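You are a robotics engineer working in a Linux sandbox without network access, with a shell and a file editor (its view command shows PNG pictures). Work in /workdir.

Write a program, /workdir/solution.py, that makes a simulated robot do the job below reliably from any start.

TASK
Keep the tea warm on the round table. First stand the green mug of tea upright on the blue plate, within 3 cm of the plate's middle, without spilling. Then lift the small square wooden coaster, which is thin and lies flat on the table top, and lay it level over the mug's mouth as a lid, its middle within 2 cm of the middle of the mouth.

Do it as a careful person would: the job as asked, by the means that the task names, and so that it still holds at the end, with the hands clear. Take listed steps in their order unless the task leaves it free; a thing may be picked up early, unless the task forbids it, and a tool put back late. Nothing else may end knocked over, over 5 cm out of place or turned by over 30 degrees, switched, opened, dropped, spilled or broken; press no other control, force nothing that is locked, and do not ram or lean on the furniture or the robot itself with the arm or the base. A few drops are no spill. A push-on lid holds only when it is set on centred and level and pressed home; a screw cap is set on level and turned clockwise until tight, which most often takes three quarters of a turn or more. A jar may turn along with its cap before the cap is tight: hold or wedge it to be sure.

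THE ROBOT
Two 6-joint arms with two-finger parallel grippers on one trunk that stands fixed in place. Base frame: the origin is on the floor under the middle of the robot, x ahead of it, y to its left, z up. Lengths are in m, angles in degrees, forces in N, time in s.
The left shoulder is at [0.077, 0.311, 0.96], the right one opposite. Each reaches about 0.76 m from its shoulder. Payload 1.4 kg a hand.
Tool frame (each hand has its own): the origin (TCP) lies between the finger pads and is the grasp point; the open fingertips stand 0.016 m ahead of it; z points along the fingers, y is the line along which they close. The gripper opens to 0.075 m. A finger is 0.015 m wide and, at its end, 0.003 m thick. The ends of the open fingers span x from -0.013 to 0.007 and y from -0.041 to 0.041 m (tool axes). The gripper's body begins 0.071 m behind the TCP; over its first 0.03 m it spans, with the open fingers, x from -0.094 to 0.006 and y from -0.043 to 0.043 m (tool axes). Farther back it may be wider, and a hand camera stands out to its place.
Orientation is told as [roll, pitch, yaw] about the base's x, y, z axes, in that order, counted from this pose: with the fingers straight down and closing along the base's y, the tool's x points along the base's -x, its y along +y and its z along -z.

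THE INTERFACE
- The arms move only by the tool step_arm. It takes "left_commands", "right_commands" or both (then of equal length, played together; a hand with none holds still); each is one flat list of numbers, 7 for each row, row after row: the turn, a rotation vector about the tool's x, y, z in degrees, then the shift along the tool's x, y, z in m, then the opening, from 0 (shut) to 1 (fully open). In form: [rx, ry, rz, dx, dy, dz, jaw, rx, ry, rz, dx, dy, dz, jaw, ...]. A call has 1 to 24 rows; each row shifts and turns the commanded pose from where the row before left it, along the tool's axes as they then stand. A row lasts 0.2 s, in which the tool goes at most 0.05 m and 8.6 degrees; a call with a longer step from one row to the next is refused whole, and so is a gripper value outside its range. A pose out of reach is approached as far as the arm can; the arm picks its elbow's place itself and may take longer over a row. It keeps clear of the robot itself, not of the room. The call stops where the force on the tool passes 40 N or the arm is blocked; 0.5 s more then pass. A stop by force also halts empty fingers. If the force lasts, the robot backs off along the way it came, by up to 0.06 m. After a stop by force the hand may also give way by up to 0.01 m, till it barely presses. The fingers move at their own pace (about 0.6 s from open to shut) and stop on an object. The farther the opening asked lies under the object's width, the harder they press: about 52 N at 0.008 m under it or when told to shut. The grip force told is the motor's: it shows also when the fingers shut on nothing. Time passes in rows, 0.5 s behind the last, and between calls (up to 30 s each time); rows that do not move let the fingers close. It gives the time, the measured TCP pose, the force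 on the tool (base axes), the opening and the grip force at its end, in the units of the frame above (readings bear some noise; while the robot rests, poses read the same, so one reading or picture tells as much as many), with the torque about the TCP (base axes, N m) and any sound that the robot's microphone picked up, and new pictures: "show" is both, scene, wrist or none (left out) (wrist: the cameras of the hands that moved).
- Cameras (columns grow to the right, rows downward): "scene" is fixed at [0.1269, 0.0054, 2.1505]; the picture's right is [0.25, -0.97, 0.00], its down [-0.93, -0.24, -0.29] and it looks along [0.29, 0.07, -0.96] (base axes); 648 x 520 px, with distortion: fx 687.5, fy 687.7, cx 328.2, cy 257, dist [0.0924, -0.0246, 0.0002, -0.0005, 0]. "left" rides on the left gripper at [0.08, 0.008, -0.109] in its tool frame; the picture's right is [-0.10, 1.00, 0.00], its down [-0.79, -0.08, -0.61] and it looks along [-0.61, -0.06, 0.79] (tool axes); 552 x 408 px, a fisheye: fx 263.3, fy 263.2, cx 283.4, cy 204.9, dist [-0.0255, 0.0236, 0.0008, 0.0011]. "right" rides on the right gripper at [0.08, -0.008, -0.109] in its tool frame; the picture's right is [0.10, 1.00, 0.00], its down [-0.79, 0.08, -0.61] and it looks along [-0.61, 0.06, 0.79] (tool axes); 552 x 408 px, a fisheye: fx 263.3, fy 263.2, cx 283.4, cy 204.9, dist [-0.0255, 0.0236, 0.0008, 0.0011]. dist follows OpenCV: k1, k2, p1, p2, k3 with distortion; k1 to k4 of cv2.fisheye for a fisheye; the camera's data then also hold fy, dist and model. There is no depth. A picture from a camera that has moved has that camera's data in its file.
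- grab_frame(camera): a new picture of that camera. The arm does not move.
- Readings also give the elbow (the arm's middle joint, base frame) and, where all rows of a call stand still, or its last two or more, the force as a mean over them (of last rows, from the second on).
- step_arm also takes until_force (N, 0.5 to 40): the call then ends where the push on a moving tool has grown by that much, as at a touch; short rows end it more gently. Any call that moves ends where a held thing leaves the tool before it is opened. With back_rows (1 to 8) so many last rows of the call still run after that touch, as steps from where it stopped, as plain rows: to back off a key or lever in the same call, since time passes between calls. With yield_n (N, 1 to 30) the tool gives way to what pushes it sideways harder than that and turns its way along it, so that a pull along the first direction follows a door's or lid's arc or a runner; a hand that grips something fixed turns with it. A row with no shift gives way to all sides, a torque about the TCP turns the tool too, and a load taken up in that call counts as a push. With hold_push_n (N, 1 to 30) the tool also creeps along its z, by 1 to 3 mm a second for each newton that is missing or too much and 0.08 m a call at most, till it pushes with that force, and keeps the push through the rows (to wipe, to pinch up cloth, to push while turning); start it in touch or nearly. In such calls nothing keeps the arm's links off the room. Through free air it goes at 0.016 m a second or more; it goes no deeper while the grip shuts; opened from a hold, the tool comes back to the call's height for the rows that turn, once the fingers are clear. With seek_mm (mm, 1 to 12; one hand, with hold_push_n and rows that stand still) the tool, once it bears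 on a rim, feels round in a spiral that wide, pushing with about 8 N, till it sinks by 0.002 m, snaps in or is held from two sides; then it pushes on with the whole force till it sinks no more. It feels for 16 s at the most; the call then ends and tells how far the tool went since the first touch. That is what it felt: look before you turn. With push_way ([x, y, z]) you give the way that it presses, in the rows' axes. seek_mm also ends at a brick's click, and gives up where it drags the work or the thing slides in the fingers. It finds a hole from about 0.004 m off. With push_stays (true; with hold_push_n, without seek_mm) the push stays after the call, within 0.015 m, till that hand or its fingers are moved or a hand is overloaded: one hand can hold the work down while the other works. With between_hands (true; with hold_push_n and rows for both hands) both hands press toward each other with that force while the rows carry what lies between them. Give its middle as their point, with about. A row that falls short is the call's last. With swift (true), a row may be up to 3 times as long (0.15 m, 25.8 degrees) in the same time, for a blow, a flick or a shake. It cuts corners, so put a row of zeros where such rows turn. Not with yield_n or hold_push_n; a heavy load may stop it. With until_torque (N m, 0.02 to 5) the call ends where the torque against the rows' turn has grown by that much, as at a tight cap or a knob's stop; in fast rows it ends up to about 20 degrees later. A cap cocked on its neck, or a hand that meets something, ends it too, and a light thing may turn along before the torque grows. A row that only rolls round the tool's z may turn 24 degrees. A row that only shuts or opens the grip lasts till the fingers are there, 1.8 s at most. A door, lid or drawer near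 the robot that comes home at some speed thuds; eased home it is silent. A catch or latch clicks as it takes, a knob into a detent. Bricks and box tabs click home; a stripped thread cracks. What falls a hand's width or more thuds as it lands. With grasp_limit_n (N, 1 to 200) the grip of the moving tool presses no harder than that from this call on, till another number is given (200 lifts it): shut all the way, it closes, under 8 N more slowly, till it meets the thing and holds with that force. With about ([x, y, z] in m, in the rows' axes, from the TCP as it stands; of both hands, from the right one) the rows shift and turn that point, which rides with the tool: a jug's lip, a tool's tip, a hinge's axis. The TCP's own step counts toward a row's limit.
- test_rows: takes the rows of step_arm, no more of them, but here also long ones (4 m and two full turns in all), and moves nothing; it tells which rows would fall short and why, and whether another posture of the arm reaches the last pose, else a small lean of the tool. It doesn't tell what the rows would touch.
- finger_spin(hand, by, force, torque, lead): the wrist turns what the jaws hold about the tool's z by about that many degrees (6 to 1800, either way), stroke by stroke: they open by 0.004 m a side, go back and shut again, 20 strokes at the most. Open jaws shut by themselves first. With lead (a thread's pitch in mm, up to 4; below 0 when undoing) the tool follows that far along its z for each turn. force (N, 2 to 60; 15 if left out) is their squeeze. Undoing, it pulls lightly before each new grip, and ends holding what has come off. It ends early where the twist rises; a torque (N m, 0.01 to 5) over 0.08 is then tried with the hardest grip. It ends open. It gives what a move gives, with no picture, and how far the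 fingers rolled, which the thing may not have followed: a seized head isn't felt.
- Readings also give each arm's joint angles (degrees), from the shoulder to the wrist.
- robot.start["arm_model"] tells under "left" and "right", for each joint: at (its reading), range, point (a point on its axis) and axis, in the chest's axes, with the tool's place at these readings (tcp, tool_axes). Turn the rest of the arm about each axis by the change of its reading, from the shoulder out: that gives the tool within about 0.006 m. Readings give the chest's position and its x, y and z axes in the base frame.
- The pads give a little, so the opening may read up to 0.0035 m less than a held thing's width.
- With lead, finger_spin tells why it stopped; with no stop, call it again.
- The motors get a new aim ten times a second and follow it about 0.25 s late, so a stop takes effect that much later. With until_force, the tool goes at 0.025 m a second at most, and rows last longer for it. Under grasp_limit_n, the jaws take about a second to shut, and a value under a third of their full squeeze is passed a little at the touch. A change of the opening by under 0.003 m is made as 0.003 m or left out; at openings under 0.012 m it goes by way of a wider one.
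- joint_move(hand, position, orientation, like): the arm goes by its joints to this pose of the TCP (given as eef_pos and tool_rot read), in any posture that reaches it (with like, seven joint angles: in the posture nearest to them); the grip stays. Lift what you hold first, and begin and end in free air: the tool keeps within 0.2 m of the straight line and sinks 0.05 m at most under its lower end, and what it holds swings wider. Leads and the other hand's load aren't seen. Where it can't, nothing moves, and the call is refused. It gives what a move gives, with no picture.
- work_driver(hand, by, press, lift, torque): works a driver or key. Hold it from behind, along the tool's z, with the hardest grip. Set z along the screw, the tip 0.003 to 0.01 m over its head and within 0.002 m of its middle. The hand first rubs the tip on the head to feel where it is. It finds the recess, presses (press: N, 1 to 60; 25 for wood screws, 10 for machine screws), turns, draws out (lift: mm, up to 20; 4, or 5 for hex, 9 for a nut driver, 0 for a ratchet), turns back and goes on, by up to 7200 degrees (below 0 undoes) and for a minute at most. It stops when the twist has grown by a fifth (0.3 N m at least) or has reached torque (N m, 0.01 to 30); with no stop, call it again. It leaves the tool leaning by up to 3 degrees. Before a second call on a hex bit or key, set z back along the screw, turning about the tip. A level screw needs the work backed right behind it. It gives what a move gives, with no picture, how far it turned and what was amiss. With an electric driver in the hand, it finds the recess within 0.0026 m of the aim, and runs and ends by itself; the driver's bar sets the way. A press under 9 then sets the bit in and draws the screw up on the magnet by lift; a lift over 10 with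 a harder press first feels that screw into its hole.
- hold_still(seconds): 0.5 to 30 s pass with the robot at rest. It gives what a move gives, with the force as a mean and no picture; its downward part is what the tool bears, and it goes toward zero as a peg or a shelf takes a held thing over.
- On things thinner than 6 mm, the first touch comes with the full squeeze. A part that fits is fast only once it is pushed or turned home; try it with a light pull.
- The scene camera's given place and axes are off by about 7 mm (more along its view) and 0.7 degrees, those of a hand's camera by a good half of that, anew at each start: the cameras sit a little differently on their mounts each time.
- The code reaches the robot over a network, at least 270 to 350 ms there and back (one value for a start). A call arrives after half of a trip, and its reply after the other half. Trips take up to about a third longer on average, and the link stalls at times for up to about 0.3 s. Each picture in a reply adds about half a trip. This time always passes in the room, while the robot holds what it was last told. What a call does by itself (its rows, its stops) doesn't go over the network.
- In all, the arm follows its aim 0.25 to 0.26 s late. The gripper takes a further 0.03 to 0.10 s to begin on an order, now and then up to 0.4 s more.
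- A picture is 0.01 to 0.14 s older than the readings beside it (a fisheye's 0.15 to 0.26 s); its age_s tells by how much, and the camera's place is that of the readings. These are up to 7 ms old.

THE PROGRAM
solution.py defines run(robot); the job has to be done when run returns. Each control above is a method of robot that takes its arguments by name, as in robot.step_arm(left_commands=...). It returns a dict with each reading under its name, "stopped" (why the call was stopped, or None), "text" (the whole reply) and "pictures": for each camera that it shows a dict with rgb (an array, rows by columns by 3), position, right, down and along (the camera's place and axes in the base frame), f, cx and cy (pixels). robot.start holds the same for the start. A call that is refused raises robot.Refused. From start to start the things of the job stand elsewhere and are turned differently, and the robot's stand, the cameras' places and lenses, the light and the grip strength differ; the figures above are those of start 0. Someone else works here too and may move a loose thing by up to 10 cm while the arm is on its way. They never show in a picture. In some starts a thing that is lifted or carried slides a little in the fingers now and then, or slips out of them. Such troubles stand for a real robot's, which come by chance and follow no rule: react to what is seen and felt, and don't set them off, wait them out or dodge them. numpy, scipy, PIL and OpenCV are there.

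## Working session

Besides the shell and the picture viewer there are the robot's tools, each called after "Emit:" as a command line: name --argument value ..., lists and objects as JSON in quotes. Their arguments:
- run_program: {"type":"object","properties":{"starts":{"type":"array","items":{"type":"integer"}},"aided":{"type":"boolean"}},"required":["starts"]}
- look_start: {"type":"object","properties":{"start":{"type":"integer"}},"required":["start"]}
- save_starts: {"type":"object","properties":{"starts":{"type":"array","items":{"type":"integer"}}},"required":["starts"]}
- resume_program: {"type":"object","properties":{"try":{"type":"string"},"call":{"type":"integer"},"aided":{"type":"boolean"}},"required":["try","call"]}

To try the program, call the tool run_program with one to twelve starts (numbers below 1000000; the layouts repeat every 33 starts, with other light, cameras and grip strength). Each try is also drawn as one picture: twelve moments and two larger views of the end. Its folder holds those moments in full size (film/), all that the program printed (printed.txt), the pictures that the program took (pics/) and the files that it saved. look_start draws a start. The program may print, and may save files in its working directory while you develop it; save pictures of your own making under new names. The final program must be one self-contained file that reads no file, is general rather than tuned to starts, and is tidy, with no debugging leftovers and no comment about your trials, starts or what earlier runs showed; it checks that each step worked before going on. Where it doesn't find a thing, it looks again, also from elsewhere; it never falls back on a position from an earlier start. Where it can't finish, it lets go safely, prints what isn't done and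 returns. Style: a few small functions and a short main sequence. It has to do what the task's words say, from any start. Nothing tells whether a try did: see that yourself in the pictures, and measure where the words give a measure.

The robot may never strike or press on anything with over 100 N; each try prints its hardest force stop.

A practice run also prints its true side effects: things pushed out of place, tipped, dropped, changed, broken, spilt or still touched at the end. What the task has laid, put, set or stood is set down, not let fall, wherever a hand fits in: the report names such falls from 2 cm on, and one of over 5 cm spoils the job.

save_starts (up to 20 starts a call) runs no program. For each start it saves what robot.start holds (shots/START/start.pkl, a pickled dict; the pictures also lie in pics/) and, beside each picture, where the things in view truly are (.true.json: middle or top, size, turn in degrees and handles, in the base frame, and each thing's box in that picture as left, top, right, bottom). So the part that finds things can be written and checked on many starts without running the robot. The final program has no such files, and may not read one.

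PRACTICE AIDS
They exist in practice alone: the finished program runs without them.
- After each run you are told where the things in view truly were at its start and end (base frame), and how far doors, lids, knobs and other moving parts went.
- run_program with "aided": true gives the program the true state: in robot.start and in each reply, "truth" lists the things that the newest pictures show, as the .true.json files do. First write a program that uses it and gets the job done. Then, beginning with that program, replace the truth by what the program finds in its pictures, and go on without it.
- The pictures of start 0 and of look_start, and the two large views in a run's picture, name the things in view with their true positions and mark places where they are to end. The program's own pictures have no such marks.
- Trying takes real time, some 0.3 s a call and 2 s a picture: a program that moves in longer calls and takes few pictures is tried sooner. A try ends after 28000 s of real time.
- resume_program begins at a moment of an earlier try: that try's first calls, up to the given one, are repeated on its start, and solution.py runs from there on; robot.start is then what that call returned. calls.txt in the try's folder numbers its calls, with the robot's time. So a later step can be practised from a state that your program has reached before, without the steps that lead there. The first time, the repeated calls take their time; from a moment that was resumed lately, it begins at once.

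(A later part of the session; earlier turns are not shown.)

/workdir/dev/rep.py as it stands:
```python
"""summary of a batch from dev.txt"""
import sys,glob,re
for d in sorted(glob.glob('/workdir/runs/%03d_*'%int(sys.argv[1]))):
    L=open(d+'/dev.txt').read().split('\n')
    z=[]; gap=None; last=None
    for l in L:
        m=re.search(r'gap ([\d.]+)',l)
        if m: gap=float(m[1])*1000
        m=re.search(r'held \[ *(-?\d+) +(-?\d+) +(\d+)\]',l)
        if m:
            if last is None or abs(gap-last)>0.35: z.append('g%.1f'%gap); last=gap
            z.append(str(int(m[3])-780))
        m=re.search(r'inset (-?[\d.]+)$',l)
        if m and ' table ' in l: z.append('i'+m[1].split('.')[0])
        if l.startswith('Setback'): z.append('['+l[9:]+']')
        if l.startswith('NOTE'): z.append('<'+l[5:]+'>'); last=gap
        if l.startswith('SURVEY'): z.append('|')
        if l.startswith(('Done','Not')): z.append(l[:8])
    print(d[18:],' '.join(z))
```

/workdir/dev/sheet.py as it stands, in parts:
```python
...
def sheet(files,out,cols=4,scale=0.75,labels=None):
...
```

```bash
cd /workdir && python3 dev/rep.py 22; cut -c1-250 runs/022_start12/dev.txt | head -120
```

```text
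start12 | <dip 49 gap 0.0082> 8 14 10 9 [the mug has left the fingers] | <lean False [559 108 780] [0. 0.] 76/114 95/115 92/116 33/116 true tilt 0> <dip 46 gap 0.0090> [the mug has left the fingers] | <dip 46 gap 0.0074> [the mug has left the fingers] | <dip 46 gap 0.0085> 10 18 32 [the mug has left the fingers] | <lean False [588 102 780] [0. 0.] 101/115 105/115 95/116 20/121 true tilt 0> <dip 45 gap 0.0086> 28 30 16 11 | Done: th
start18 | <dip 58 gap 0.0077> 8 16 11 10 g7.1 31 <drop at 0.095> [test drop] | <lean True [534  62 793] [ -3.3 -10.1] 116/126 101/127 28/132 26/132 true tilt 11> <dip 60 gap 0.0077> 24 31 20 10 | Done: th
start9 | <dip 48 gap 0.0073> 8 9 11 12 11 11 13 4 | <dip 24 gap 0.0092> 6 9 31 <drop at 0.04> [test drop] | <lean False [699 -56 786] [0. 0.] 57/90 69/93 62/93 30/84 true tilt 0> <dip 24 gap 0.0034> 12 14 25 23 8 | Done: th
  1 t3 l travel/drive/drive [ 459  219 1001] miss [-1 -1  1] F [10.2, -2.5, 3.9] gap 0.0750 trim [0. 0. 0. 0. 0. 0.]  q [-11.5  27.3 -25.1 163.1  -1.1   3.6]
   CAL left [-1  0  4] [ 0. -0. -0.] {'fingers': (np.float64(82.20348553718148), np.float64(88.82152882293946))}
  3 t7 r travel/drive/drive [ 458 -220  999] miss [-2 -1 -1] F [-6.1, -0.5, -3.5] gap 0.0750 trim [0. 0. 0. 0. 0. 0.]  q [ 11.4  27.9 -25.4 163.6   0.7  -3.5]
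   CAL right [-5 -1  3] [-0.2 -0.   0.1] {'fingers': (np.float64(82.80949765376127), np.float64(89.02086199468282))}
  5 t12 l travel/drive/drive [ 331  432 1033] miss [1 2 3] F [1.5, 0.4, 1.7] gap 0.0750 trim [0. 0. 0. 0. 0. 0.]  q [ 33.6  -6.4  10.1 154.9 -24.8  48.6]
  6 t15 r travel/drive/drive [ 332 -430 1032] miss [2 0 2] F [1.8, -0.2, 0.7] gap 0.0750 trim [0. 0. 0. 0. 0. 0.]  q [-33.2  -6.4  10.4 154.7  24.9 -48.2]
SURVEY {'table': ([964, -8, 780], 0), 'plate': ([549, -44, 780], 0), 'mug': ([562, 238, 780], -90), 'coaster': ([598, -228, 780], 31)} inset 163 t259/294 p93/93 m40/42 c47/51
TRUTH {'green mug': ([0.561, 0.208, 0.826], -90.0, 0), 'waffle plate': ([0.546, -0.056, 0.786], -5.0, None), 'wooden coaster': ([0.593, -0.24, 0.783], -60.0, 0)}
  8 t19 l travel/drive/drive [539 274 970] miss [-2  0  3] F [-0.9, 1.3, -1.6] gap 0.0400 trim [0. 0. 0. 0. 0. 0.]  q [ -2.7  18.6   1.9 118.5  -1.6   2. ]
   look 009_left mug err [ 0 10  8] [-0.5 -4.   1.6] chg [ 0 10  8] miss [-3 10 11] [-0.4 -4.   1.4] t114/187 p45/45 m99/111 c11/18|t114/187 p45/45 m99/110 c10/18  
 10 t22 l move/drive/drive [567 274 903] miss [0 1 2] F [0.4, 0.9, 2.6] gap 0.0400 trim [0. 0. 0. 0. 0. 0.]  q [ -3.8  31.4  -1.1 112.8  -1.6   2.4]
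   look 011_left mug err [-1 11  9] [-0.4 -3.9  1.8] chg [0 1 1] miss [0 3 2] [0.1 0.1 0.2] t133/163 p41/41 m102/132 c7/13|t134/163 p41/41 m102/132 c7/13  
 12 t26 l move/drive/drive [566 273 858] miss [-1  1  1] F [0.8, 0.2, 2.2] gap 0.0400 trim [-0.1  0.1  0.1 -0.1  0.  -0.1]  q [ -4.   34.8   4.6 103.5  -1.6   2.4]
   look 013_left mug err [ 0 11  8] [-0.5 -3.9  2. ] chg [0 0 0] miss [-1  1  1] [0.1 0.  0.1] t132/156 p35/35 m60/82 c2/10|t132/156 p35/35 m59/82 c2/10  
 14 t29 l pinch/pinch/open [567 274 857] miss [0 1 1] F [-0.2, 0.5, 1.6] gap 0.0082 trim [-0.1  0.2  0.  -0.2  0.  -0.1]  q [ -4.   34.8   4.7 103.3  -1.4   2.4]
 15 t30 l pinch/pinch/relax [567 275 858] miss [0 1 0] F [0.9, -0.6, 1.3] gap 0.0082 trim [0. 0. 0. 0. 0. 0.]  q [ -3.9  34.8   4.7 103.3  -1.4   2.5]
 16 t32 l move/drive/drive [568 274 858] miss [1 0 1] F [3.5, -0.4, -4.0] gap 0.0082 trim [0. 0. 0. 0. 0. 0.]  q [ -3.9  34.8   4.7 103.1  -1.5   2.4]
NOTE dip 49 gap 0.0082
 17 t33 l move_mug/drive/drive [563 275 865] miss [-4  0 -3] F [6.1, 0.2, -5.7] gap 0.0082 trim [0. 0. 0. 0. 0. 0.]  q [ -3.9  34.2   3.3 106.6  -1.6   2.4]
   look 018_left plate err [-4  7  7] [-0.2 -3.7  2.4] chg [-3 -4 -2] miss [-8 -4 -5] [0.4 1.3 0.5] t138/157 p38/38 c3/11|t140/157 p38/38 c3/11|m63/72|m64/72 held [552 235 788] tilt [1.2 0.5] grip [ 51 -37  54] 
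 19 t36 l move/drive/drive [568 275 869] miss [-2  0  1] F [-7.7, -0.5, -3.6] gap 0.0082 trim [ 0.  -0.  -0.1 -0.3 -0.  -0. ]  q [ -3.4  34.7   1.5 107.1  -1.6   3.4]
   look 020_left plate err [-4  6  7] [-0.2 -3.7  2.3] chg [-1 -1  1] miss [-2 -1  2] [-0.   0.2 -0. ] t141/162 p36/36 c2/10|t141/162 p36/36 c2/10|m64/72|m64/72 held [560 239 794] tilt [ 0.2 -0. ] grip [ 51 -37  54] 
 21 t39 l move_mug/drive/drive [568 241 864] miss [-2  0 -4] F [-4.5, 0.7, -3.4] gap 0.0082 trim [ 0.   0.1 -0.1 -0.6 -0.1 -0. ]  q [ -7.2  36.1   0.4 107.   -0.9   2.5]
   look 022_left plate err [-3  9  8] [-0.3 -3.7  2.2] chg [1 3 1] miss [-1  3 -3] [ 0.   0.7 -0.4] t151/176 p44/44 c6/19|t150/176 p45/44 c6/19|m64/72|m64/72 held [559 209 790] tilt [ 0.7 -0.1] grip [ 51 -37  54] 
 23 t42 l move_mug/drive/drive [567 191 863] miss [-2  1 -4] F [-11.5, 2.6, -4.1] gap 0.0082 trim [ 0.  -0.1 -0.1 -0.7 -0.1 -0.1]  q [-13.2  37.8  -2.1 107.7   0.7  -0.1]
   look 024_left plate err [-3  8  8] [-0.7 -3.6  2.1] chg [ 0 -1  0] miss [-1 -1 -3] [-0.2  0.6 -0. ] t134/151 p46/46 c14/33|t134/151 p46/46 c14/33|m64/72|m64/72 held [557 154 789] tilt [0.3 0.3] grip [ 51 -37  54] 
 25 t45 l move_mug/drive/drive [576 138 898] miss [ 8 -1 11] F [-7.1, 2.6, 0.2] gap 0.0038 trim [-0.  -0.2 -0.1 -0.8 -0.1 -0.1]  q [-18.6  38.8 -11.  113.3   1.9  -1.3]
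   look [] plate err [-3  8  8] [-0.7 -3.6  2.1] chg [0 0 0] miss [-1  1 -1] [ 0.2  0.3 -0. ]   
Setback: the mug has left the fingers
 28 t48 l withdraw/let_go/relax [579 136 900] miss [0 0 0] F [-0.8, 0.2, 0.1] gap 0.0000 trim [0. 0. 0. 0. 0. 0.]  q [-18.7  38.8 -11.2 112.7   1.9  -1.2]
 29 t50 l move/drive/drive [580 136 963] miss [1 0 2] F [1.1, -0.8, -1.5] gap 0.0000 trim [0. 0. 0. 0. 0. 0.]  q [-18.7  36.7 -21.9 125.1   1.8  -1.2]
 30 t54 l travel/drive/drive [ 332  431 1033] miss [2 1 3] F [1.6, -0.2, 1.2] gap 0.0000 trim [0. 0. 0. 0. 0. 0.]  q [ 30.3  -4.2   9.  156.5 -22.3  48.8]
SURVEY {'table': ([964, -8, 780], 0), 'plate': ([549, -44, 780], 0), 'mug': ([559, 108, 780], -84), 'coaster': ([598, -228, 780], 30)} inset 163 m35/39 p86/86 m35/39 c47/51
TRUTH {'green mug': ([0.559, 0.079, 0.826], -85.0, 0), 'waffle plate': ([0.546, -0.056, 0.786], -5.0, None), 'wooden coaster': ([0.593, -0.24, 0.783], -60.0, 0)}
 32 t59 l travel/drive/drive [545 152 969] miss [-1  2  2] F [2.4, -1.2, 1.6] gap 0.0400 trim [0. 0. 0. 0. 0. 0.]  q [-16.9  26.9  -7.9 120.6  -3.3   3.2]
   look 033_left table err [-5  7  9] [-1.2 -3.7  1.9] chg [-1 -1  1] miss [-2  0  3] [-0.3 -0.3 -0.5] t143/253 p73/85 m82/114 c31/37|t143/253 p73/85 m82/114 c31/37  
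NOTE lean False [559 108 780] [0. 0.] 76/114 95/115 92/116 33/116 true tilt 0
   look 034_left mug err [-2  8  9] [-1.2 -3.7  1.6] chg [3 1 0] miss [0 1 3] [-0.3 -0.3 -0.9] t144/255 p73/85 m78/114 c32/37|t143/254 p73/85 m81/114 c32/37  
 35 t64 l move/drive/drive [574 141 907] miss [2 0 3] F [-1.5, 0.4, 2.2] gap 0.0400 trim [0. 0. 0. 0. 0. 0.]  q [-17.5  36.1  -7.4 110.6  -2.1   2.5]
   look 036_left mug err [-1  9  9] [-1.1 -3.7  1.7] chg [1 1 0] miss [3 1 3] [-0.1 -0.7  0. ] t105/152 p49/61 m90/126 c27/39|t106/152 p49/61 m90/126 c26/39  
 37 t68 l move/drive/drive [572 142 857] miss [-1  1 -1] F [0.6, 0.5, 2.4] gap 0.0400 trim [-0.   0.1  0.   0.1  0.  -0.1]  q [-17.6  39.5  -1.5 102.   -2.1   2.4]
   look 038_left mug err [0 9 8] [-1.3 -3.8  1.8] chg [ 1  0 -1] miss [ 0  1 -2] [ 0. -0. -0.] t71/113 p48/52 m75/80 c17/37|t72/113 p48/52 m75/80 c17/37  
 39 t71 l pinch/pinch/open [573 141 856] miss [ 0  0 -2] F [-0.7, 0.1, 2.9] gap 0.0090 trim [-0.1  0.2 -0.2  0.2  0.  -0.2]  q [-17.7  39.5  -1.6 102.1  -2.1   2.4]
 40 t72 l pinch/pinch/relax [573 141 856] miss [0 0 0] F [1.0, -0.7, 0.5] gap 0.0090 trim [0. 0. 0. 0. 0. 0.]  q [-17.7  39.4  -1.5 101.9  -2.1   2.3]
 41 t74 l move/drive/drive [573 140 858] miss [ 1 -1  1] F [0.3, 0.3, -4.0] gap 0.0090 trim [0. 0. 0. 0. 0. 0.]  q [-17.7  39.4  -1.8 102.1  -2.4   2.2]
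NOTE dip 46 gap 0.0090
 42 t76 l move_mug/drive/drive [577 139 898] miss [ 3 -1  9] F [1.1, 1.9, -3.0] gap 0.0125 trim [0. 0. 0. 0. 0. 0.]  q [-17.8  36.6  -6.4 108.9  -2.    2.3]
   look [] plate err [0 9 8] [-1.3 -3.8  1.8] chg [0 0 0] miss [-1  1 -1] [0.3 0.3 0.1]   
Setback: the mug has left the fingers
 45 t79 l withdraw/let_go/relax [584 139 909] miss [0 1 0] F [2.0, -1.0, -0.9] gap 0.0000 trim [0. 0. 0. 0. 0. 0.]  q [-17.6  36.   -6.8 107.8  -1.8   2.3]
 46 t81 l move/drive/drive [584 138 970] miss [1 0 2] F [-2.0, 1.0, -3.1] gap 0.0000 trim [0. 0. 0. 0. 0. 0.]  q [-17.7  33.8 -17.5 120.6  -1.8   2.3]
 47 t84 l travel/drive/drive [ 382  371 1082] miss [2 1 2] F [-0.1, -0.8, -0.7] gap 0.0000 trim [0. 0. 0. 0. 0. 0.]  q [ 18.1   3.4  -9.5 166.9 -25.2  50.1]
 48 t86 r travel/drive/drive [ 381 -372 1081] miss [ 1 -2  1] F [-2.4, -0.2, -1.8] gap 0.0750 trim [0. 0. 0. 0. 0. 0.]  q [-21.    1.4  -7.9 164.6  27.9 -49.7]
SURVEY {'table': ([964, -8, 780], 0), 'plate': ([549, -44, 780], 0), 'mug': ([568, 143, 780], -87), 'coaster': ([598, -228, 780], 31)} inset 163 m38/39 p93/93 m38/39 c47/51
TRUTH {'green mug': ([0.566, 0.113, 0.826], -89.0, 0), 'waffle plate': ([0.546, -0.056, 0.786], -5.0, None), 'wooden coaster': ([0.593, -0.24, 0.783], -60.0, 0)}
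 50 t90 l travel/drive/drive [548 182 971] miss [-2  0  4] F [-3.1, 0.9, -1.9] gap 0.0400 trim [0. 0. 0. 0. 0. 0.]  q [-14.7  24.9  -5.7 120.7   0.6  -0.2]
   look 051_left mug err [-1  8  9] [-1.1 -3.9  1.5] chg [-2 -1  1] miss [-4  0  5] [ 0.1 -0.2 -0.6] t147/234 p65/64 m90/115 c31/37|t147/234 p65/64 m90/115 c30/37  
 52 t94 l move/drive/drive [576 175 903] miss [-1 -1 -1] F [-4.8, 1.6, -0.6] gap 0.0400 trim [0. 0. 0. 0. 0. 0.]  q [-14.6  35.   -5.4 110.7   0.7  -0.4]
   look 053_left mug err [-1  7  9] [-1.1 -3.8  1.5] chg [ 0 -1  1] miss [-1 -2  0] [ 0.2  0.3 -0.3] t117/156 p51/49 m91/130 c25/38|t117/156 p50/49 m92/130 c25/38  
 54 t97 l move/drive/drive [578 175 860] miss [ 1 -1  1] F [-0.4, 0.0, 1.6] gap 0.0400 trim [ 0.1  0.  -0.  -0.1  0.  -0.1]  q [-14.5  38.5  -0.3 101.5   0.7  -0.4]
   look 055_left mug err [-1  7  8] [-1.1 -3.9  1.9] chg [ 0  0 -1] miss [ 1 -2  0] [-0.  -0.3  0.2] t97/121 p46/46 m63/82 c11/32|t95/122 p46/46 m62/82 c10/33  
 56 t101 l pinch/pinch/open [579 175 858] miss [ 2 -1  0] F [-0.5, 0.3, 2.4] gap 0.0074 trim [ 0.1  0.   0.1 -0.1  0.  -0.1]  q [-14.5  38.6  -0.3 101.5   1.   -0.4]
 57 t102 l pinch/pinch/relax [578 174 858] miss [ 0 -1  0] F [-5.0, 0.4, -0.7] gap 0.0074 trim [0. 0. 0. 0. 0. 0.]  q [-14.7  38.5  -0.3 101.4   1.2  -0.4]
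 58 t104 l move/drive/drive [578 176 859] miss [0 0 1] F [1.8, -1.3, -4.7] gap 0.0074 trim [0. 0. 0. 0. 0. 0.]  q [-14.5  38.5  -0.6 102.    1.   -0.4]
NOTE dip 46 gap 0.0074
 59 t105 l move_mug/drive/drive [584 173 887] miss [ 5 -3 12] F [7.0, -2.0, -2.9] gap 0.0099 trim [0. 0. 0. 0. 0. 0.]  q [-14.3  36.6  -3.3 105.2   0.2  -0.4]
   look [] plate err [-1  7  8] [-1.1 -3.9  1.9] chg [0 0 0] miss [-1  0 -1] [0.2 0.4 0. ]   
Setback: the mug has left the fingers
 62 t108 l withdraw/let_go/relax [590 171 899] miss [ 0 -1  0] F [3.1, -1.0, -0.3] gap 0.0000 trim [0. 0. 0. 0. 0. 0.]  q [-14.4  35.7  -3.3 103.8   0.4  -0.4]
 63 t110 l move/drive/drive [590 171 960] miss [ 0 -1  1] F [-4.4, 1.8, -3.3] gap 0.0000 trim [0. 0. 0. 0. 0. 0.]  q [-14.4  32.5 -12.5 115.9   0.4  -0.4]
 64 t113 l travel/drive/drive [ 381  371 1081] miss [1 1 1] F [0.1, -1.7, -1.1] gap 0.0000 trim [0. 0. 0. 0. 0. 0.]  q [ 18.5   4.   -9.6 167.1 -25.8  50.6]
SURVEY {'table': ([964, -8, 780], 0), 'plate': ([549, -44, 780], 0), 'mug': ([570, 147, 780], -96), 'coaster': ([598, -227, 780], 31)} inset 163 m38/39 p93/93 m38/39 c47/51
TRUTH {'green mug': ([0.566, 0.118, 0.826], -98.0, 0), 'waffle plate': ([0.546, -0.056, 0.786], -5.0, None), 'wooden coaster': ([0.593, -0.24, 0.783], -60.0, 0)}
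 66 t117 l travel/drive/drive [551 186 969] miss [ 0 -1  2] F [-4.0, 1.3, -2.4] gap 0.0400 trim [0. 0. 0. 0. 0. 0.]  q [-14.   25.6  -6.1 120.3   0.8  -0.5]
   look 067_left mug err [-1  8  9] [-1.1 -3.9  1.6] chg [0 1 0] miss [-1  1  2] [ 0.1 -0.2 -0.5] t145/222 p61/61 m86/114 c30/37|t145/222 p61/61 m86/114 c30/37  
 68 t121 l move/drive/drive [578 182 902] miss [ 0  1 -1] F [-3.6, 0.2, 0.6] gap 0.0400 trim [0. 0. 0. 0. 0. 0.]  q [-13.9  35.1  -5.4 110.5   1.   -0.7]
   look 069_left mug err [-1  7  9] [-1.  -3.7  1.6] chg [ 0 -1  0] miss [ 0 -1  0] [ 0.1  0.2 -0.2] t115/153 p47/48 m96/129 c22/35|t115/153 p46/49 m96/129 c22/35  
 70 t124 l move/drive/drive [578 180 859] miss [ 0 -2  1] F [3.5, -0.9, 2.4] gap 0.0400 trim [-0.  -0.  -0.  -0.   0.1 -0.1]  q [-14.   38.2   0.3 101.1   1.2  -1. ]
   look 071_left mug err [-1  7  8] [-1.1 -3.9  2. ] chg [ 0  0 -1] miss [ 0 -1  0] [-0.1 -0.3  0.4] t104/124 p42/42 m70/81 c9/29|t101/123 p42/41 m70/81 c9/29  
 72 t128 l pinch/pinch/open [579 182 858] miss [ 1  1 -1] F [1.1, -0.3, 2.8] gap 0.0085 trim [ 0.1  0.  -0.1  0.1 -0.  -0. ]  q [-13.9  38.3   0.2 101.1   1.3  -0.7]
 73 t129 l pinch/pinch/relax [579 182 858] miss [0 0 0] F [0.4, -1.1, 0.9] gap 0.0085 trim [0. 0. 0. 0. 0. 0.]  q [-13.9  38.3   0.2 101.2   1.3  -0.6]
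 74 t131 l move/drive/drive [579 181 859] miss [ 0 -1  1] F [4.3, -1.1, -3.2] gap 0.0085 trim [0. 0. 0. 0. 0. 0.]  q [-14.   38.3   0.  101.4   1.2  -0.7]
NOTE dip 46 gap 0.0085
 75 t132 l move_mug/drive/drive [574 182 867] miss [-6  1 -7] F [0.0, -0.8, -8.7] gap 0.0085 trim [0. 0. 0. 0. 0. 0.]  q [-14.   37.5  -1.5 105.5   1.2  -0.8]
   look 076_left plate err [-3  7  8] [-0.6 -3.6  2. ] chg [-2  0 -1] miss [-8  1 -7] [ 0.9  1.7 -0. ] t123/141 p44/44 c14/32|t124/140 p44/44 c14/32|m68/73|m68/73 held [559 149 790] tilt [ 1.7 -0.5] grip [ 56 -36  52] 
 77 t135 l move/drive/drive [581 181 873] miss [0 0 2] F [-9.6, 2.0, -3.2] gap 0.0085 trim [ 0.  -0.1 -0.2 -0.3 -0.1 -0. ]  q [-13.8  37.9  -3.1 105.    1.2  -0.8]
   look 078_left plate err [-4  6  8] [-0.8 -3.6  2.1] chg [-1 -1  0] miss [-1 -1  3] [-0.  -0.   0.1] t106/132 p43/43 c13/29|t107/132 p43/43 c11/29|m67/73|m67/73 held [570 146 798] tilt [0.3 0.1] grip [ 56 -36  52] 
 79 t138 l move_mug/drive/drive [576 139 887] miss [-2  1  0] F [-2.3, 1.3, -4.0] gap 0.0085 trim [ 0.1 -0.  -0.1 -0.5 -0.1  0. ]  q [-18.2  38.4  -7.2 108.6   1.8  -1.5]
   look 080_left plate err [-4  7  8] [-1.  -3.6  2. ] chg [0 1 0] miss [-2  2  0] [-0.   0.3 -0.2] t100/135 p40/40 c25/40|t100/134 p40/40 c25/40|m67/73|m67/73 held [563 107 812] tilt [0.4 0. ] grip [ 56 -36  52] 
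 82 t143 l move_mug/drive/drive [585  90 913] miss [0 1 0] F [1.8, -0.5, 0.1] gap 0.0000 trim [0. 0. 0. 0. 0. 0.]  q [-23.4  40.1 -13.8 109.5   5.2  -5.5]
Setback: the mug has left the fingers
 83 t144 l withdraw/let_go/relax [586  91 912] miss [0 0 0] F [1.4, 0.0, -0.1] gap 0.0000 trim [0. 0. 0. 0. 0. 0.]  q [-23.3  40.1 -13.8 109.5   5.1  -5.5]
 84 t146 l move/drive/drive [586  90 976] miss [1 0 3] F [-1.7, 0.9, -2.3] gap 0.0000 trim [0. 0. 0. 0. 0. 0.]  q [-23.4  38.3 -25.  122.3   5.2  -5.6]
 85 t151 l travel/drive/drive [298 471 994] miss [-2  1  4] F [3.0, 4.0, 2.5] gap 0.0000 trim [0. 0. 0. 0. 0. 0.]  q [ 43.6   0.3  13.5 160.7 -31.   78.8]
 86 t153 r travel/drive/drive [ 298 -473  993] miss [-2 -3  3] F [1.3, 0.0, -0.4] gap 0.0750 trim [0. 0. 0. 0. 0. 0.]  q [-47.2  -1.   13.7 160.2  33.9 -79.2]
SURVEY {'table': ([964, -8, 780], 0), 'plate': ([549, -44, 780], 0), 'mug': ([588, 102, 780], -117), 'coaster': ([598, -228, 780], 31)} inset 163 m35/38 p86/87 m35/38 c47/51
TRUTH {'green mug': ([0.578, 0.074, 0.826], -119.0, 0), 'waffle plate': ([0.546, -0.056, 0.786], -5.0, None), 'wooden coaster': ([0.593, -0.24, 0.783], -60.0, 0)}
 88 t159 l travel/drive/drive [572 142 969] miss [-2 -1  2] F [7.5, -1.3, 2.1] gap 0.0400 trim [0. 0. 0. 0. 0. 0.]  q [-17.5  34.  -18.8 124.5  -1.2   1.2]
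   look 089_left table err [-5  8  9] [-1.2 -3.7  2. ] chg [-1  0  0] miss [-3 -1  2] [-0.2 -0.2 -0.3] t140/230 p48/52 m88/114 c35/40|t140/229 p48/52 m88/114 c35/40  
NOTE lean False [588 102 780] [0. 0.] 101/115 105/115 95/116 20/121 true tilt 0
   look 090_left mug err [-2  8  9] [-1.2 -3.7  1.6] chg [3 1 0] miss [0 0 2] [-0.2 -0.2 -0.6] t140/231 p48/49 m92/114 c36/40|t141/231 p48/50 m90/114 c36/40  
 91 t164 l move/drive/drive [600 136 904] miss [0 1 1] F [-5.5, 1.3, 0.8] gap 0.0400 trim [0. 0. 0. 0. 0. 0.]  q [-17.5  42.9 -18.6 115.8  -0.6   0.8]
   look 092_left mug err [-1  9  9] [-1.1 -3.7  1.5] chg [1 0 0] miss [0 0 1] [ 0.1  0.  -0.1] t100/136 p39/39 m95/128 c30/42|t100/135 p39/39 m95/128 c31/42  
 93 t168 l move/drive/drive [600 135 859] miss [0 0 1] F [1.8, -0.6, 1.7] gap 0.0400 trim [-0.   0.  -0.  -0.1 -0.  -0. ]  q [-17.7  45.3 -12.  106.1  -0.7   0.8]
   look 094_left mug err [0 8 8] [-1.2 -3.8  1.7] chg [ 1  0 -1] miss [ 1 -1  0] [-0.2 -0.5  0. ] t58/79 p36/36 m71/81 c19/41|t58/79 p35/36 m72/81 c18/41  
 95 t171 l pinch/pinch/open [601 135 858] miss [ 1 -1 -1] F [0.5, 0.3, 1.9] gap 0.0090 trim [-0.   0.2 -0.3  0.2 -0.  -0.1]  q [-17.7  45.3 -11.9 106.   -0.6   0.7]
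 96 t173 l pinch/pinch/relax [601 134 858] miss [0 0 0] F [3.1, -0.7, 2.0] gap 0.0088 trim [0. 0. 0. 0. 0. 0.]  q [-17.7  45.2 -11.9 106.1  -0.7   0.6]
 97 t174 l move/drive/drive [602 134 860] miss [ 1 -1  2] F [-7.1, 2.8, -2.8] gap 0.0086 trim [0. 0. 0. 0. 0. 0.]  q [-17.7  45.4 -12.5 106.4  -0.8   0.5]
NOTE dip 45 gap 0.0086
 98 t176 l move_mug/drive/drive [601 134 884] miss [-2  1 -5] F [-3.3, 1.2, -7.4] gap 0.0086 trim [0. 0. 0. 0. 0. 0.]  q [-17.8  44.8 -18.2 114.6  -0.5   0.5]
   look 099_left plate err [-1  9  8] [-0.7 -3.4  1.6] chg [-2  1  0] miss [-3  2 -4] [ 0.7  1.5 -0. ] t77/110 p39/38 c27/41|t77/111 p39/39 c26/41|m66/73|m65/73 held [584 105 808] tilt [ 1.3 -1.6] grip [ 56 -34  53] 
100 t179 l move/drive/drive [602 133 886] miss [-3  1 -2] F [-2.8, 1.0, -5.4] gap 0.0086 trim [-0.  -0.3  0.3 -0.5  0.   0. ]  q [-17.6  44.7 -17.9 113.6  -1.4   0.1]
   look 101_left plate err [-2  8  9] [-0.7 -3.3  1.3] chg [ 0 -1  1] miss [-3  0 -1] [ 0.7  0.8 -0.3] t73/103 p38/38 c26/42|t69/131 p18/41 c24/41|m66/73|m66/73 held [586 101 810] tilt [ 1.  -0.8] grip [ 56 -34  53] 
102 t183 l move_mug/drive/drive [566 -14 873] miss [-1  0 -2] F [-10.5, 8.2, -4.4] gap 0.0086 trim [-0.  -0.4  0.3 -0.9 -0.1 -0.1]  q [-32.7  52.7 -28.8 115.7   2.8  -5.9]
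   look 103_left plate err [-3  8  7] [-1.5 -3.3  1.5] chg [-1 -1 -2] miss [-2  0 -3] [-0.5  0.4  0. ] t41/84 p51/50 c13/13|t42/84 p51/50 c14/14|m65/73|m65/73 held [546 -45 796] tilt [0.6 0.1] grip [ 56 -33  52] 
104 t186 l move/drive/drive [566 -14 866] miss [1 0 4] F [-4.8, 3.6, -2.8] gap 0.0086 trim [ 0.  -0.4  0.4 -1.1 -0.  -0.1]  q [-32.7  52.8 -27.4 113.6   2.8  -5.9]
105 t188 l move/drive/drive [566 -14 865] miss [1 0 3] F [0.4, 0.9, 0.8] gap 0.0086 trim [ 0.  -0.4  0.4 -1.1 -0.  -0.1]  q [-32.7  53.  -27.6 113.9   2.9  -5.7]
   look 106_left plate err [-2  6  9] [-1.8 -3.4  1.5] chg [ 1 -1  1] miss [ 2 -1  5] [-0.2 -0.5 -0. ] t35/79 p50/50 c15/16|t35/79 p50/49 c15/16|m65/73|m65/73 held [548 -46 791] tilt [0.  0.3] grip [ 56 -33  52] 
107 t190 l set_down/let_go/relax [567 -15 867] miss [0 0 0] F [-2.9, 2.3, -0.7] gap 0.0086 trim [0. 0. 0. 0. 0. 0.]  q [-32.7  53.  -27.6 113.9   3.   -5.7]
108 t192 l set_down/let_go/open [567 -15 867] miss [0 0 0] F [-2.6, 2.7, 0.0] gap 0.0397 trim [0. 0. 0. 0. 0. 0.]  q [-32.7  53.  -27.7 114.    3.   -5.7]
```

View /workdir/runs/022_start12/film.png

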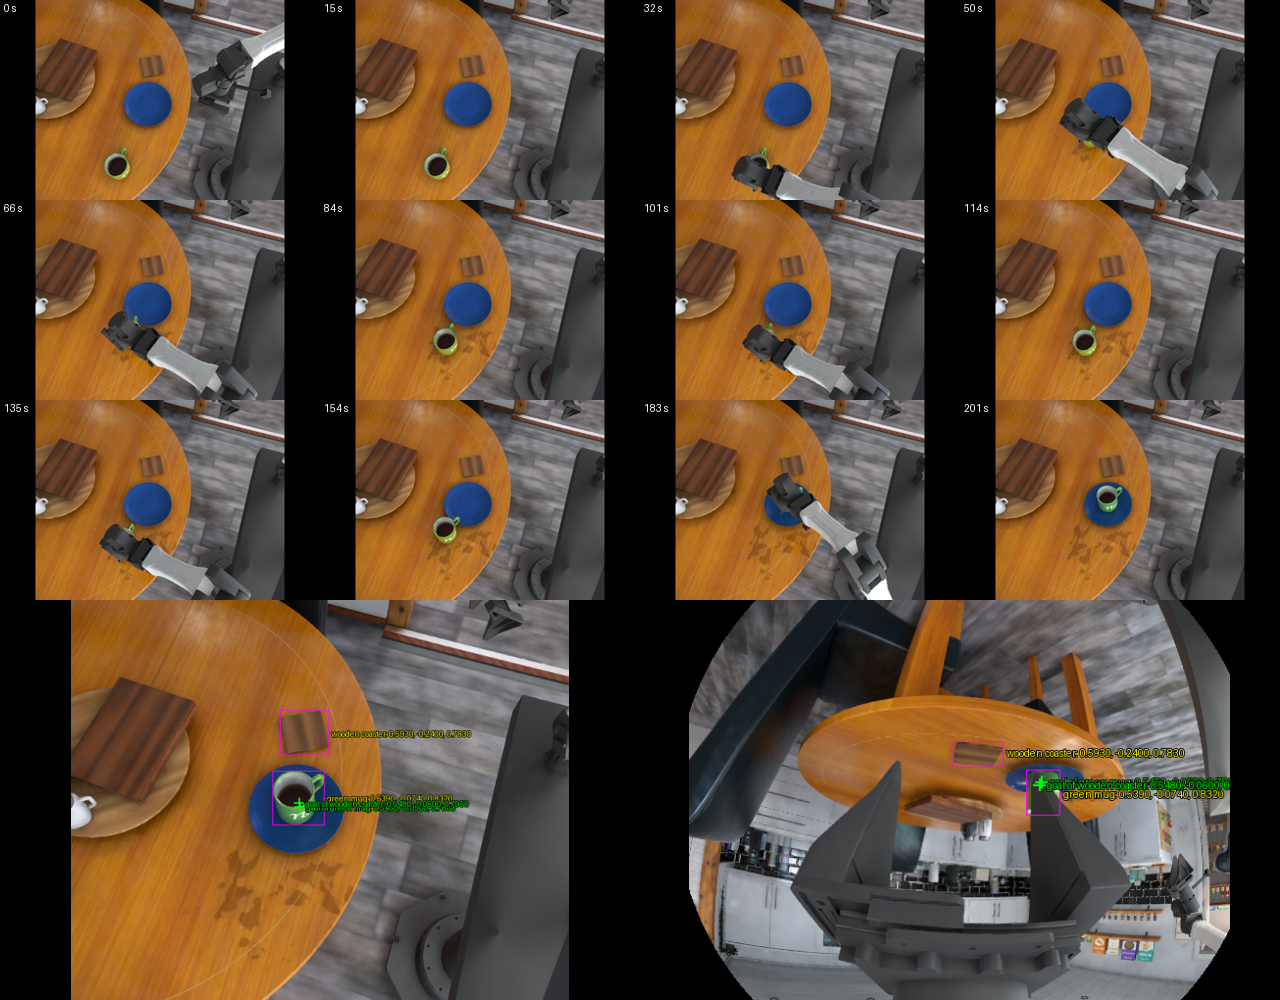

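```bash
cd /workdir && sed -n '20,30p;38,46p;56,62p;78,84p' runs/022_start12/calls.txt | cut -c1-400; ls runs/022_start12/pics | tr '\n' ' '; ls runs/022_start12/film
```

```text
20 37.1 s step_arm
21 38.7 s step_arm
22 40.1 s step_arm
23 41.9 s step_arm
24 43.1 s step_arm
25 45.0 s step_arm
26 45.7 s step_arm
27 46.9 s joint_move
28 48.0 s step_arm
29 50.3 s step_arm
30 54.3 s step_arm
38 69.0 s step_arm
39 71.2 s step_arm
40 72.3 s step_arm
41 74.0 s step_arm
42 75.5 s step_arm
43 76.3 s step_arm
44 77.5 s joint_move
45 78.9 s step_arm
46 81.1 s step_arm
56 100.9 s step_arm
57 102.0 s step_arm
58 103.7 s step_arm
59 105.1 s step_arm
60 105.8 s step_arm
61 107.0 s joint_move
62 108.2 s step_arm
78 136.2 s step_arm
79 137.9 s step_arm
80 139.2 s step_arm
81 141.6 s step_arm
82 142.7 s joint_move
83 143.9 s step_arm
84 146.0 s step_arm
000_left.json 000_left.png 000_right.json 000_right.png 000_scene.json 000_scene.png 002_left.json 002_left.png 005_right.json 005_right.png 009_scene.json 009_scene.png 011_left.json 011_left.png 014_left.json 014_left.png 017_left.json 017_left.png 023_left.json 023_left.png 025_left.json 025_left.png 028_left.json 028_left.png 030_left.json 030_left.png 033_left.json 033_left.png 039_scene.json 039_scene.png 041_left.json 041_left.png 043_left.json 043_left.png 045_left.json 045_left.png 048_left.json 048_left.png 054_left.json 054_left.png 062_scene.json 062_scene.png 064_left.json 064_left.png 067_left.json 067_left.png 069_left.json 069_left.png 075_left.json 075_left.png 082_scene.json 082_scene.png 084_left.json 084_left.png 087_left.json 087_left.png 089_left.json 089_left.png 095_left.json 095_left.png 098_left.json 098_left.png 100_left.json 100_left.png 109_scene.json 109_scene.png 111_left.json 111_left.png 112_left.json 112_left.png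 115_left.json 115_left.png 117_left.json 117_left.png 123_left.json 123_left.png 125_left.json 125_left.png 128_left.json 128_left.png 131_left.json 131_left.png 137_scene.json 137_scene.png 00_0s.png
01_15s.png
02_32s.png
03_50s.png
04_66s.png
05_84s.png
06_101s.png
07_114s.png
08_135s.png
09_154s.png
10_183s.png
11_201s.png
```

```bash
cd /workdir && for r in 18 19 20 21 22; do echo RUN $r; for d in runs/0${r}_*; do f=$d/dev.txt; [ -f $f ] || f=$d/printed.txt; echo -n "${d#*start}:$(grep -c 'mug has left' $f)/$(grep -c 'coaster has left' $f)  "; done; echo; done; for r in 17; do for d in runs/0${r}_*; do f=$d/printed.txt; echo -n "${d#*start}:$(grep -c 'mug has left' $f)/$(grep -c 'coaster has left' $f)  "; done; done
```

```text
RUN 18
10:0/0  12:1/0  13:0/0  14:0/0  15:0/0  18:0/0  29:0/0  31:2/0  4:0/0  5:0/0  6:0/0  8:0/0  
RUN 19
12:0/0  18:0/0  31:3/0  
RUN 20
12:0/0  18:0/0  29:0/0  3:0/0  31:1/0  9:0/0  
RUN 21
12:0/0  18:0/0  20:0/0  24:0/0  3:0/0  31:1/0  5:0/0  9:0/0  
RUN 22
12:4/0  18:0/0  9:0/0  
11:0/0  16:0/0  17:0/0  18:1/0  20:0/0  24:0/0  26:0/0  28:0/0  29:0/0  31:1/0  7:0/0  9:0/0  
```

```bash
cd /workdir && cat dev/sheet.py; python3 - <<'E'
import sys; sys.path.insert(0,'dev')
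from sheet import sheet
import cv2
d='runs/022_start12/pics/'
n=['030_left','033_left','048_left','054_left','069_left','075_left','098_left','100_left','039_scene']
sheet([cv2.imread(d+k+'.png')[::-1,::-1].copy() if 'left' in k else cv2.imread(d+k+'.png')[100:508,50:602] for k in n],'dev/a.png',3,1.0,n)
E
```

```text
import sys,cv2,numpy as np
def sheet(files,out,cols=4,scale=0.75,labels=None):
    ims=[]
    for i,f in enumerate(files):
        im=cv2.imread(f) if isinstance(f,str) else f
        im=cv2.resize(im,None,fx=scale,fy=scale,interpolation=cv2.INTER_AREA)
        if labels: cv2.putText(im,str(labels[i]),(5,20),0,0.6,(0,255,255),2)
        ims.append(im)
    h=max(i.shape[0] for i in ims); w=max(i.shape[1] for i in ims)
    rows=(len(ims)+cols-1)//cols
    S=np.zeros((rows*h,cols*w,3),np.uint8)
    for i,im in enumerate(ims):
        r,c=divmod(i,cols); S[r*h:r*h+im.shape[0],c*w:c*w+im.shape[1]]=im
    cv2.imwrite(out,S)
```

View /workdir/dev/a.png

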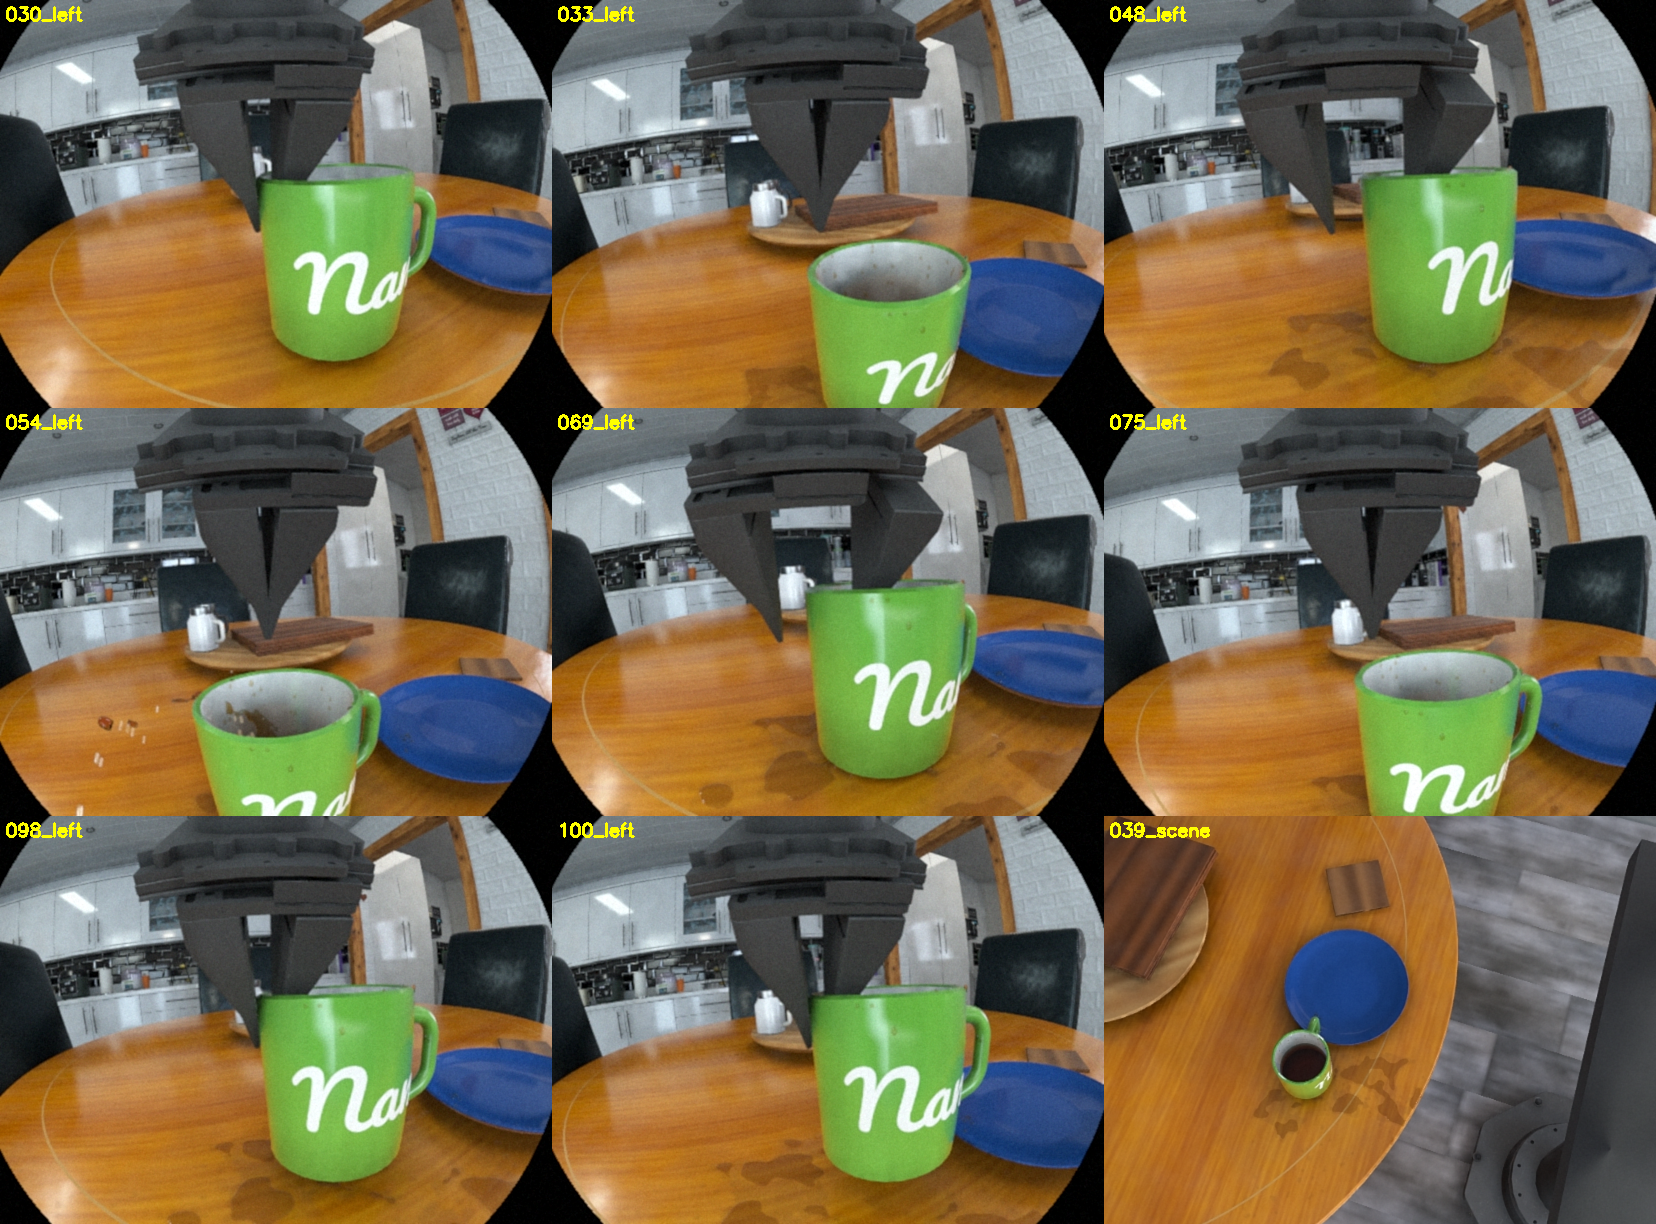

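```bash
cd /workdir && for d in runs/01[0-9]_* runs/02*; do f=$d/dev.txt; [ -f $f ] || f=$d/printed.txt; if grep -q 'mug has left' $f; then echo "== $d"; grep -B4 'mug has left' $f | grep -v -e '^Setback' -e 'look \[\]' | sed -E 's/trim.*//; s/err \[.*held/held/' | cut -c1-150; fi; done; grep -il spil runs/*/* 2>/dev/null | grep -v solution | head
```

```text
== runs/017_start18
 16 t32 l bear/move/drive [581 271 861] miss [1 0 1] F [-4.4, 0.3, -2.5] gap 0.0081 
 17 t34 l steer/move/drive [578 271 894] miss [-3  2 -9] F [0.5, 0.8, -6.6] gap 0.0081 
   look 018_left table held [570 233 812] tilt [-0.1  0.3] grip [ 51 -37  59] 
 20 t38 l steer/move/drive [595 267 921] miss [0 0 0] F [-0.3, 0.4, -0.2] gap 0.0000 
== runs/017_start31
 14 t30 l take_mug/pinch/open [647 277 860] miss [ 0  1 -2] F [0.5, 0.4, 1.9] gap 0.0082 
 15 t31 l take_mug/pinch/relax [646 276 861] miss [ 0 -1  1] F [5.3, -0.2, -0.5] gap 0.0082 
 16 t33 l bear/move/drive [647 278 862] miss [0 0 2] F [-9.4, -1.3, -5.0] gap 0.0082 
 18 t37 l steer/move/drive [657 276 926] miss [0 0 0] F [1.1, 0.2, -0.5] gap 0.0000 
== runs/018_start12
   look 018_left table held [551 237 810] tilt [ 1.  -0.2] grip [ 54 -36  60] 
 19 t37 l steer/move/drive [566 273 894] miss [0 0 1] F [-7.4, -0.8, -4.2] gap 0.0078 
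   look 020_left table held [561 235 814] tilt [ 0.2 -0.2] grip [ 54 -36  60] 
 22 t42 l steer/move/drive [579 173 918] miss [0 0 0] F [-0.1, 0.7, -0.6] gap 0.0000 
== runs/018_start31
 14 t30 l take_mug/pinch/open [646 276 864] miss [0 0 1] F [0.5, -1.0, 2.3] gap 0.0079 
 15 t31 l take_mug/pinch/relax [646 276 864] miss [0 0 0] F [-7.2, 0.0, -1.2] gap 0.0080 
 16 t32 l bear/move/drive [646 275 866] miss [ 1 -1  3] F [6.1, -0.3, -3.3] gap 0.0080 
 18 t36 l steer/move/drive [663 275 925] miss [0 0 0] F [0.0, 0.1, 0.3] gap 0.0000 
--
 56 t106 r take_mug/pinch/open [549  94 868] miss [-1 -2 -1] F [-1.3, -0.8, 2.9] gap 0.0071 
 57 t107 r take_mug/pinch/relax [550  93 869] miss [ 1 -1  0] F [-0.7, -0.9, 1.6] gap 0.0071 
 58 t109 r bear/move/drive [550  94 871] miss [1 0 3] F [-7.1, -4.6, -1.5] gap 0.0070 
 60 t112 r steer/move/drive [562 105 949] miss [ 0  0 -1] F [-0.5, 0.4, 0.3] gap 0.0000 
== runs/019_start31
   look 018_left table held [640 241 806] tilt [ 1.6 -0.6] grip [ 52 -35  55] 
 19 t37 l steer/move/drive [646 277 884] miss [-2  0 -4] F [-3.1, 0.1, -6.5] gap 0.0085 
   look 020_left table held [642 238 809] tilt [ 1.  -0.2] grip [ 52 -35  55] 
 22 t43 l steer/move/drive [614 145 926] miss [0 0 0] F [0.4, 0.3, 1.5] gap 0.0000 
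--
 57 t109 r pinch/pinch/relax [552  93 869] miss [ 1 -1  1] F [4.6, 3.7, 0.3] gap 0.0089 
 58 t111 r bear/move/drive [552  94 871] miss [1 0 3] F [-2.5, -0.1, -2.2] gap 0.0088 
NOTE dip 27 gap 0.0088
 60 t114 r steer/move/drive [562 102 951] miss [0 0 0] F [0.1, -0.2, 0.4] gap 0.0000 
--
 73 t140 r pinch/pinch/relax [551  99 870] miss [0 1 1] F [-0.6, -1.6, 0.2] gap 0.0084 
 74 t142 r bear/move/drive [552  98 872] miss [1 1 3] F [-2.6, -1.9, -5.3] gap 0.0084 
NOTE dip 27 gap 0.0084
 76 t145 r steer/move/drive [562 105 952] miss [ 0 -1 -1] F [-0.6, -0.4, 0.2] gap 0.0000 
== runs/020_start31
   look 051_right plate held [587  59 819] tilt [-0.8 -1. ] grip [ 78 -35  45] 
 52 t92 r steer/move/drive [562  81 899] miss [-3  1 -2] F [-5.5, -3.1, -3.7] gap 0.0074 
   look 053_right plate held [584  54 809] tilt [1.3 0.7] grip [ 78 -35  45] 
 55 t97 r run/move_mug/drive [624  42 947] miss [0 0 0] F [-0.8, -0.4, 0.4] gap 0.0000 
== runs/021_start31
   look 020_left plate held [647 239 790] tilt [ 0.5 -0.1] grip [ 52 -36  56] 
 21 t39 l move_mug/drive/drive [634 239 867] miss [ 0  1 -1] F [3.3, 1.0, -3.8] gap 0.0083 
   look 022_left plate held [631 208 789] tilt [ 0.3 -0.5] grip [ 52 -36  56] 
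 24 t44 l move_mug/drive/drive [632 192 901] miss [0 1 0] F [1.1, -1.0, 1.2] gap 0.0000 
== runs/022_start12
 23 t42 l move_mug/drive/drive [567 191 863] miss [-2  1 -4] F [-11.5, 2.6, -4.1] gap 0.0082 
   look 024_left plate held [557 154 789] tilt [0.3 0.3] grip [ 51 -37  54] 
 25 t45 l move_mug/drive/drive [576 138 898] miss [ 8 -1 11] F [-7.1, 2.6, 0.2] gap 0.0038 
--
 41 t74 l move/drive/drive [573 140 858] miss [ 1 -1  1] F [0.3, 0.3, -4.0] gap 0.0090 
NOTE dip 46 gap 0.0090
 42 t76 l move_mug/drive/drive [577 139 898] miss [ 3 -1  9] F [1.1, 1.9, -3.0] gap 0.0125 
--
 58 t104 l move/drive/drive [578 176 859] miss [0 0 1] F [1.8, -1.3, -4.7] gap 0.0074 
NOTE dip 46 gap 0.0074
 59 t105 l move_mug/drive/drive [584 173 887] miss [ 5 -3 12] F [7.0, -2.0, -2.9] gap 0.0099 
--
   look 078_left plate held [570 146 798] tilt [0.3 0.1] grip [ 56 -36  52] 
 79 t138 l move_mug/drive/drive [576 139 887] miss [-2  1  0] F [-2.3, 1.3, -4.0] gap 0.0085 
   look 080_left plate held [563 107 812] tilt [0.4 0. ] grip [ 56 -36  52] 
 82 t143 l move_mug/drive/drive [585  90 913] miss [0 1 0] F [1.8, -0.5, 0.1] gap 0.0000 
runs/003_start2/log.pkl
runs/016_start11/cal.pkl
runs/016_start7/cal.pkl
runs/021_start18/film.png
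```

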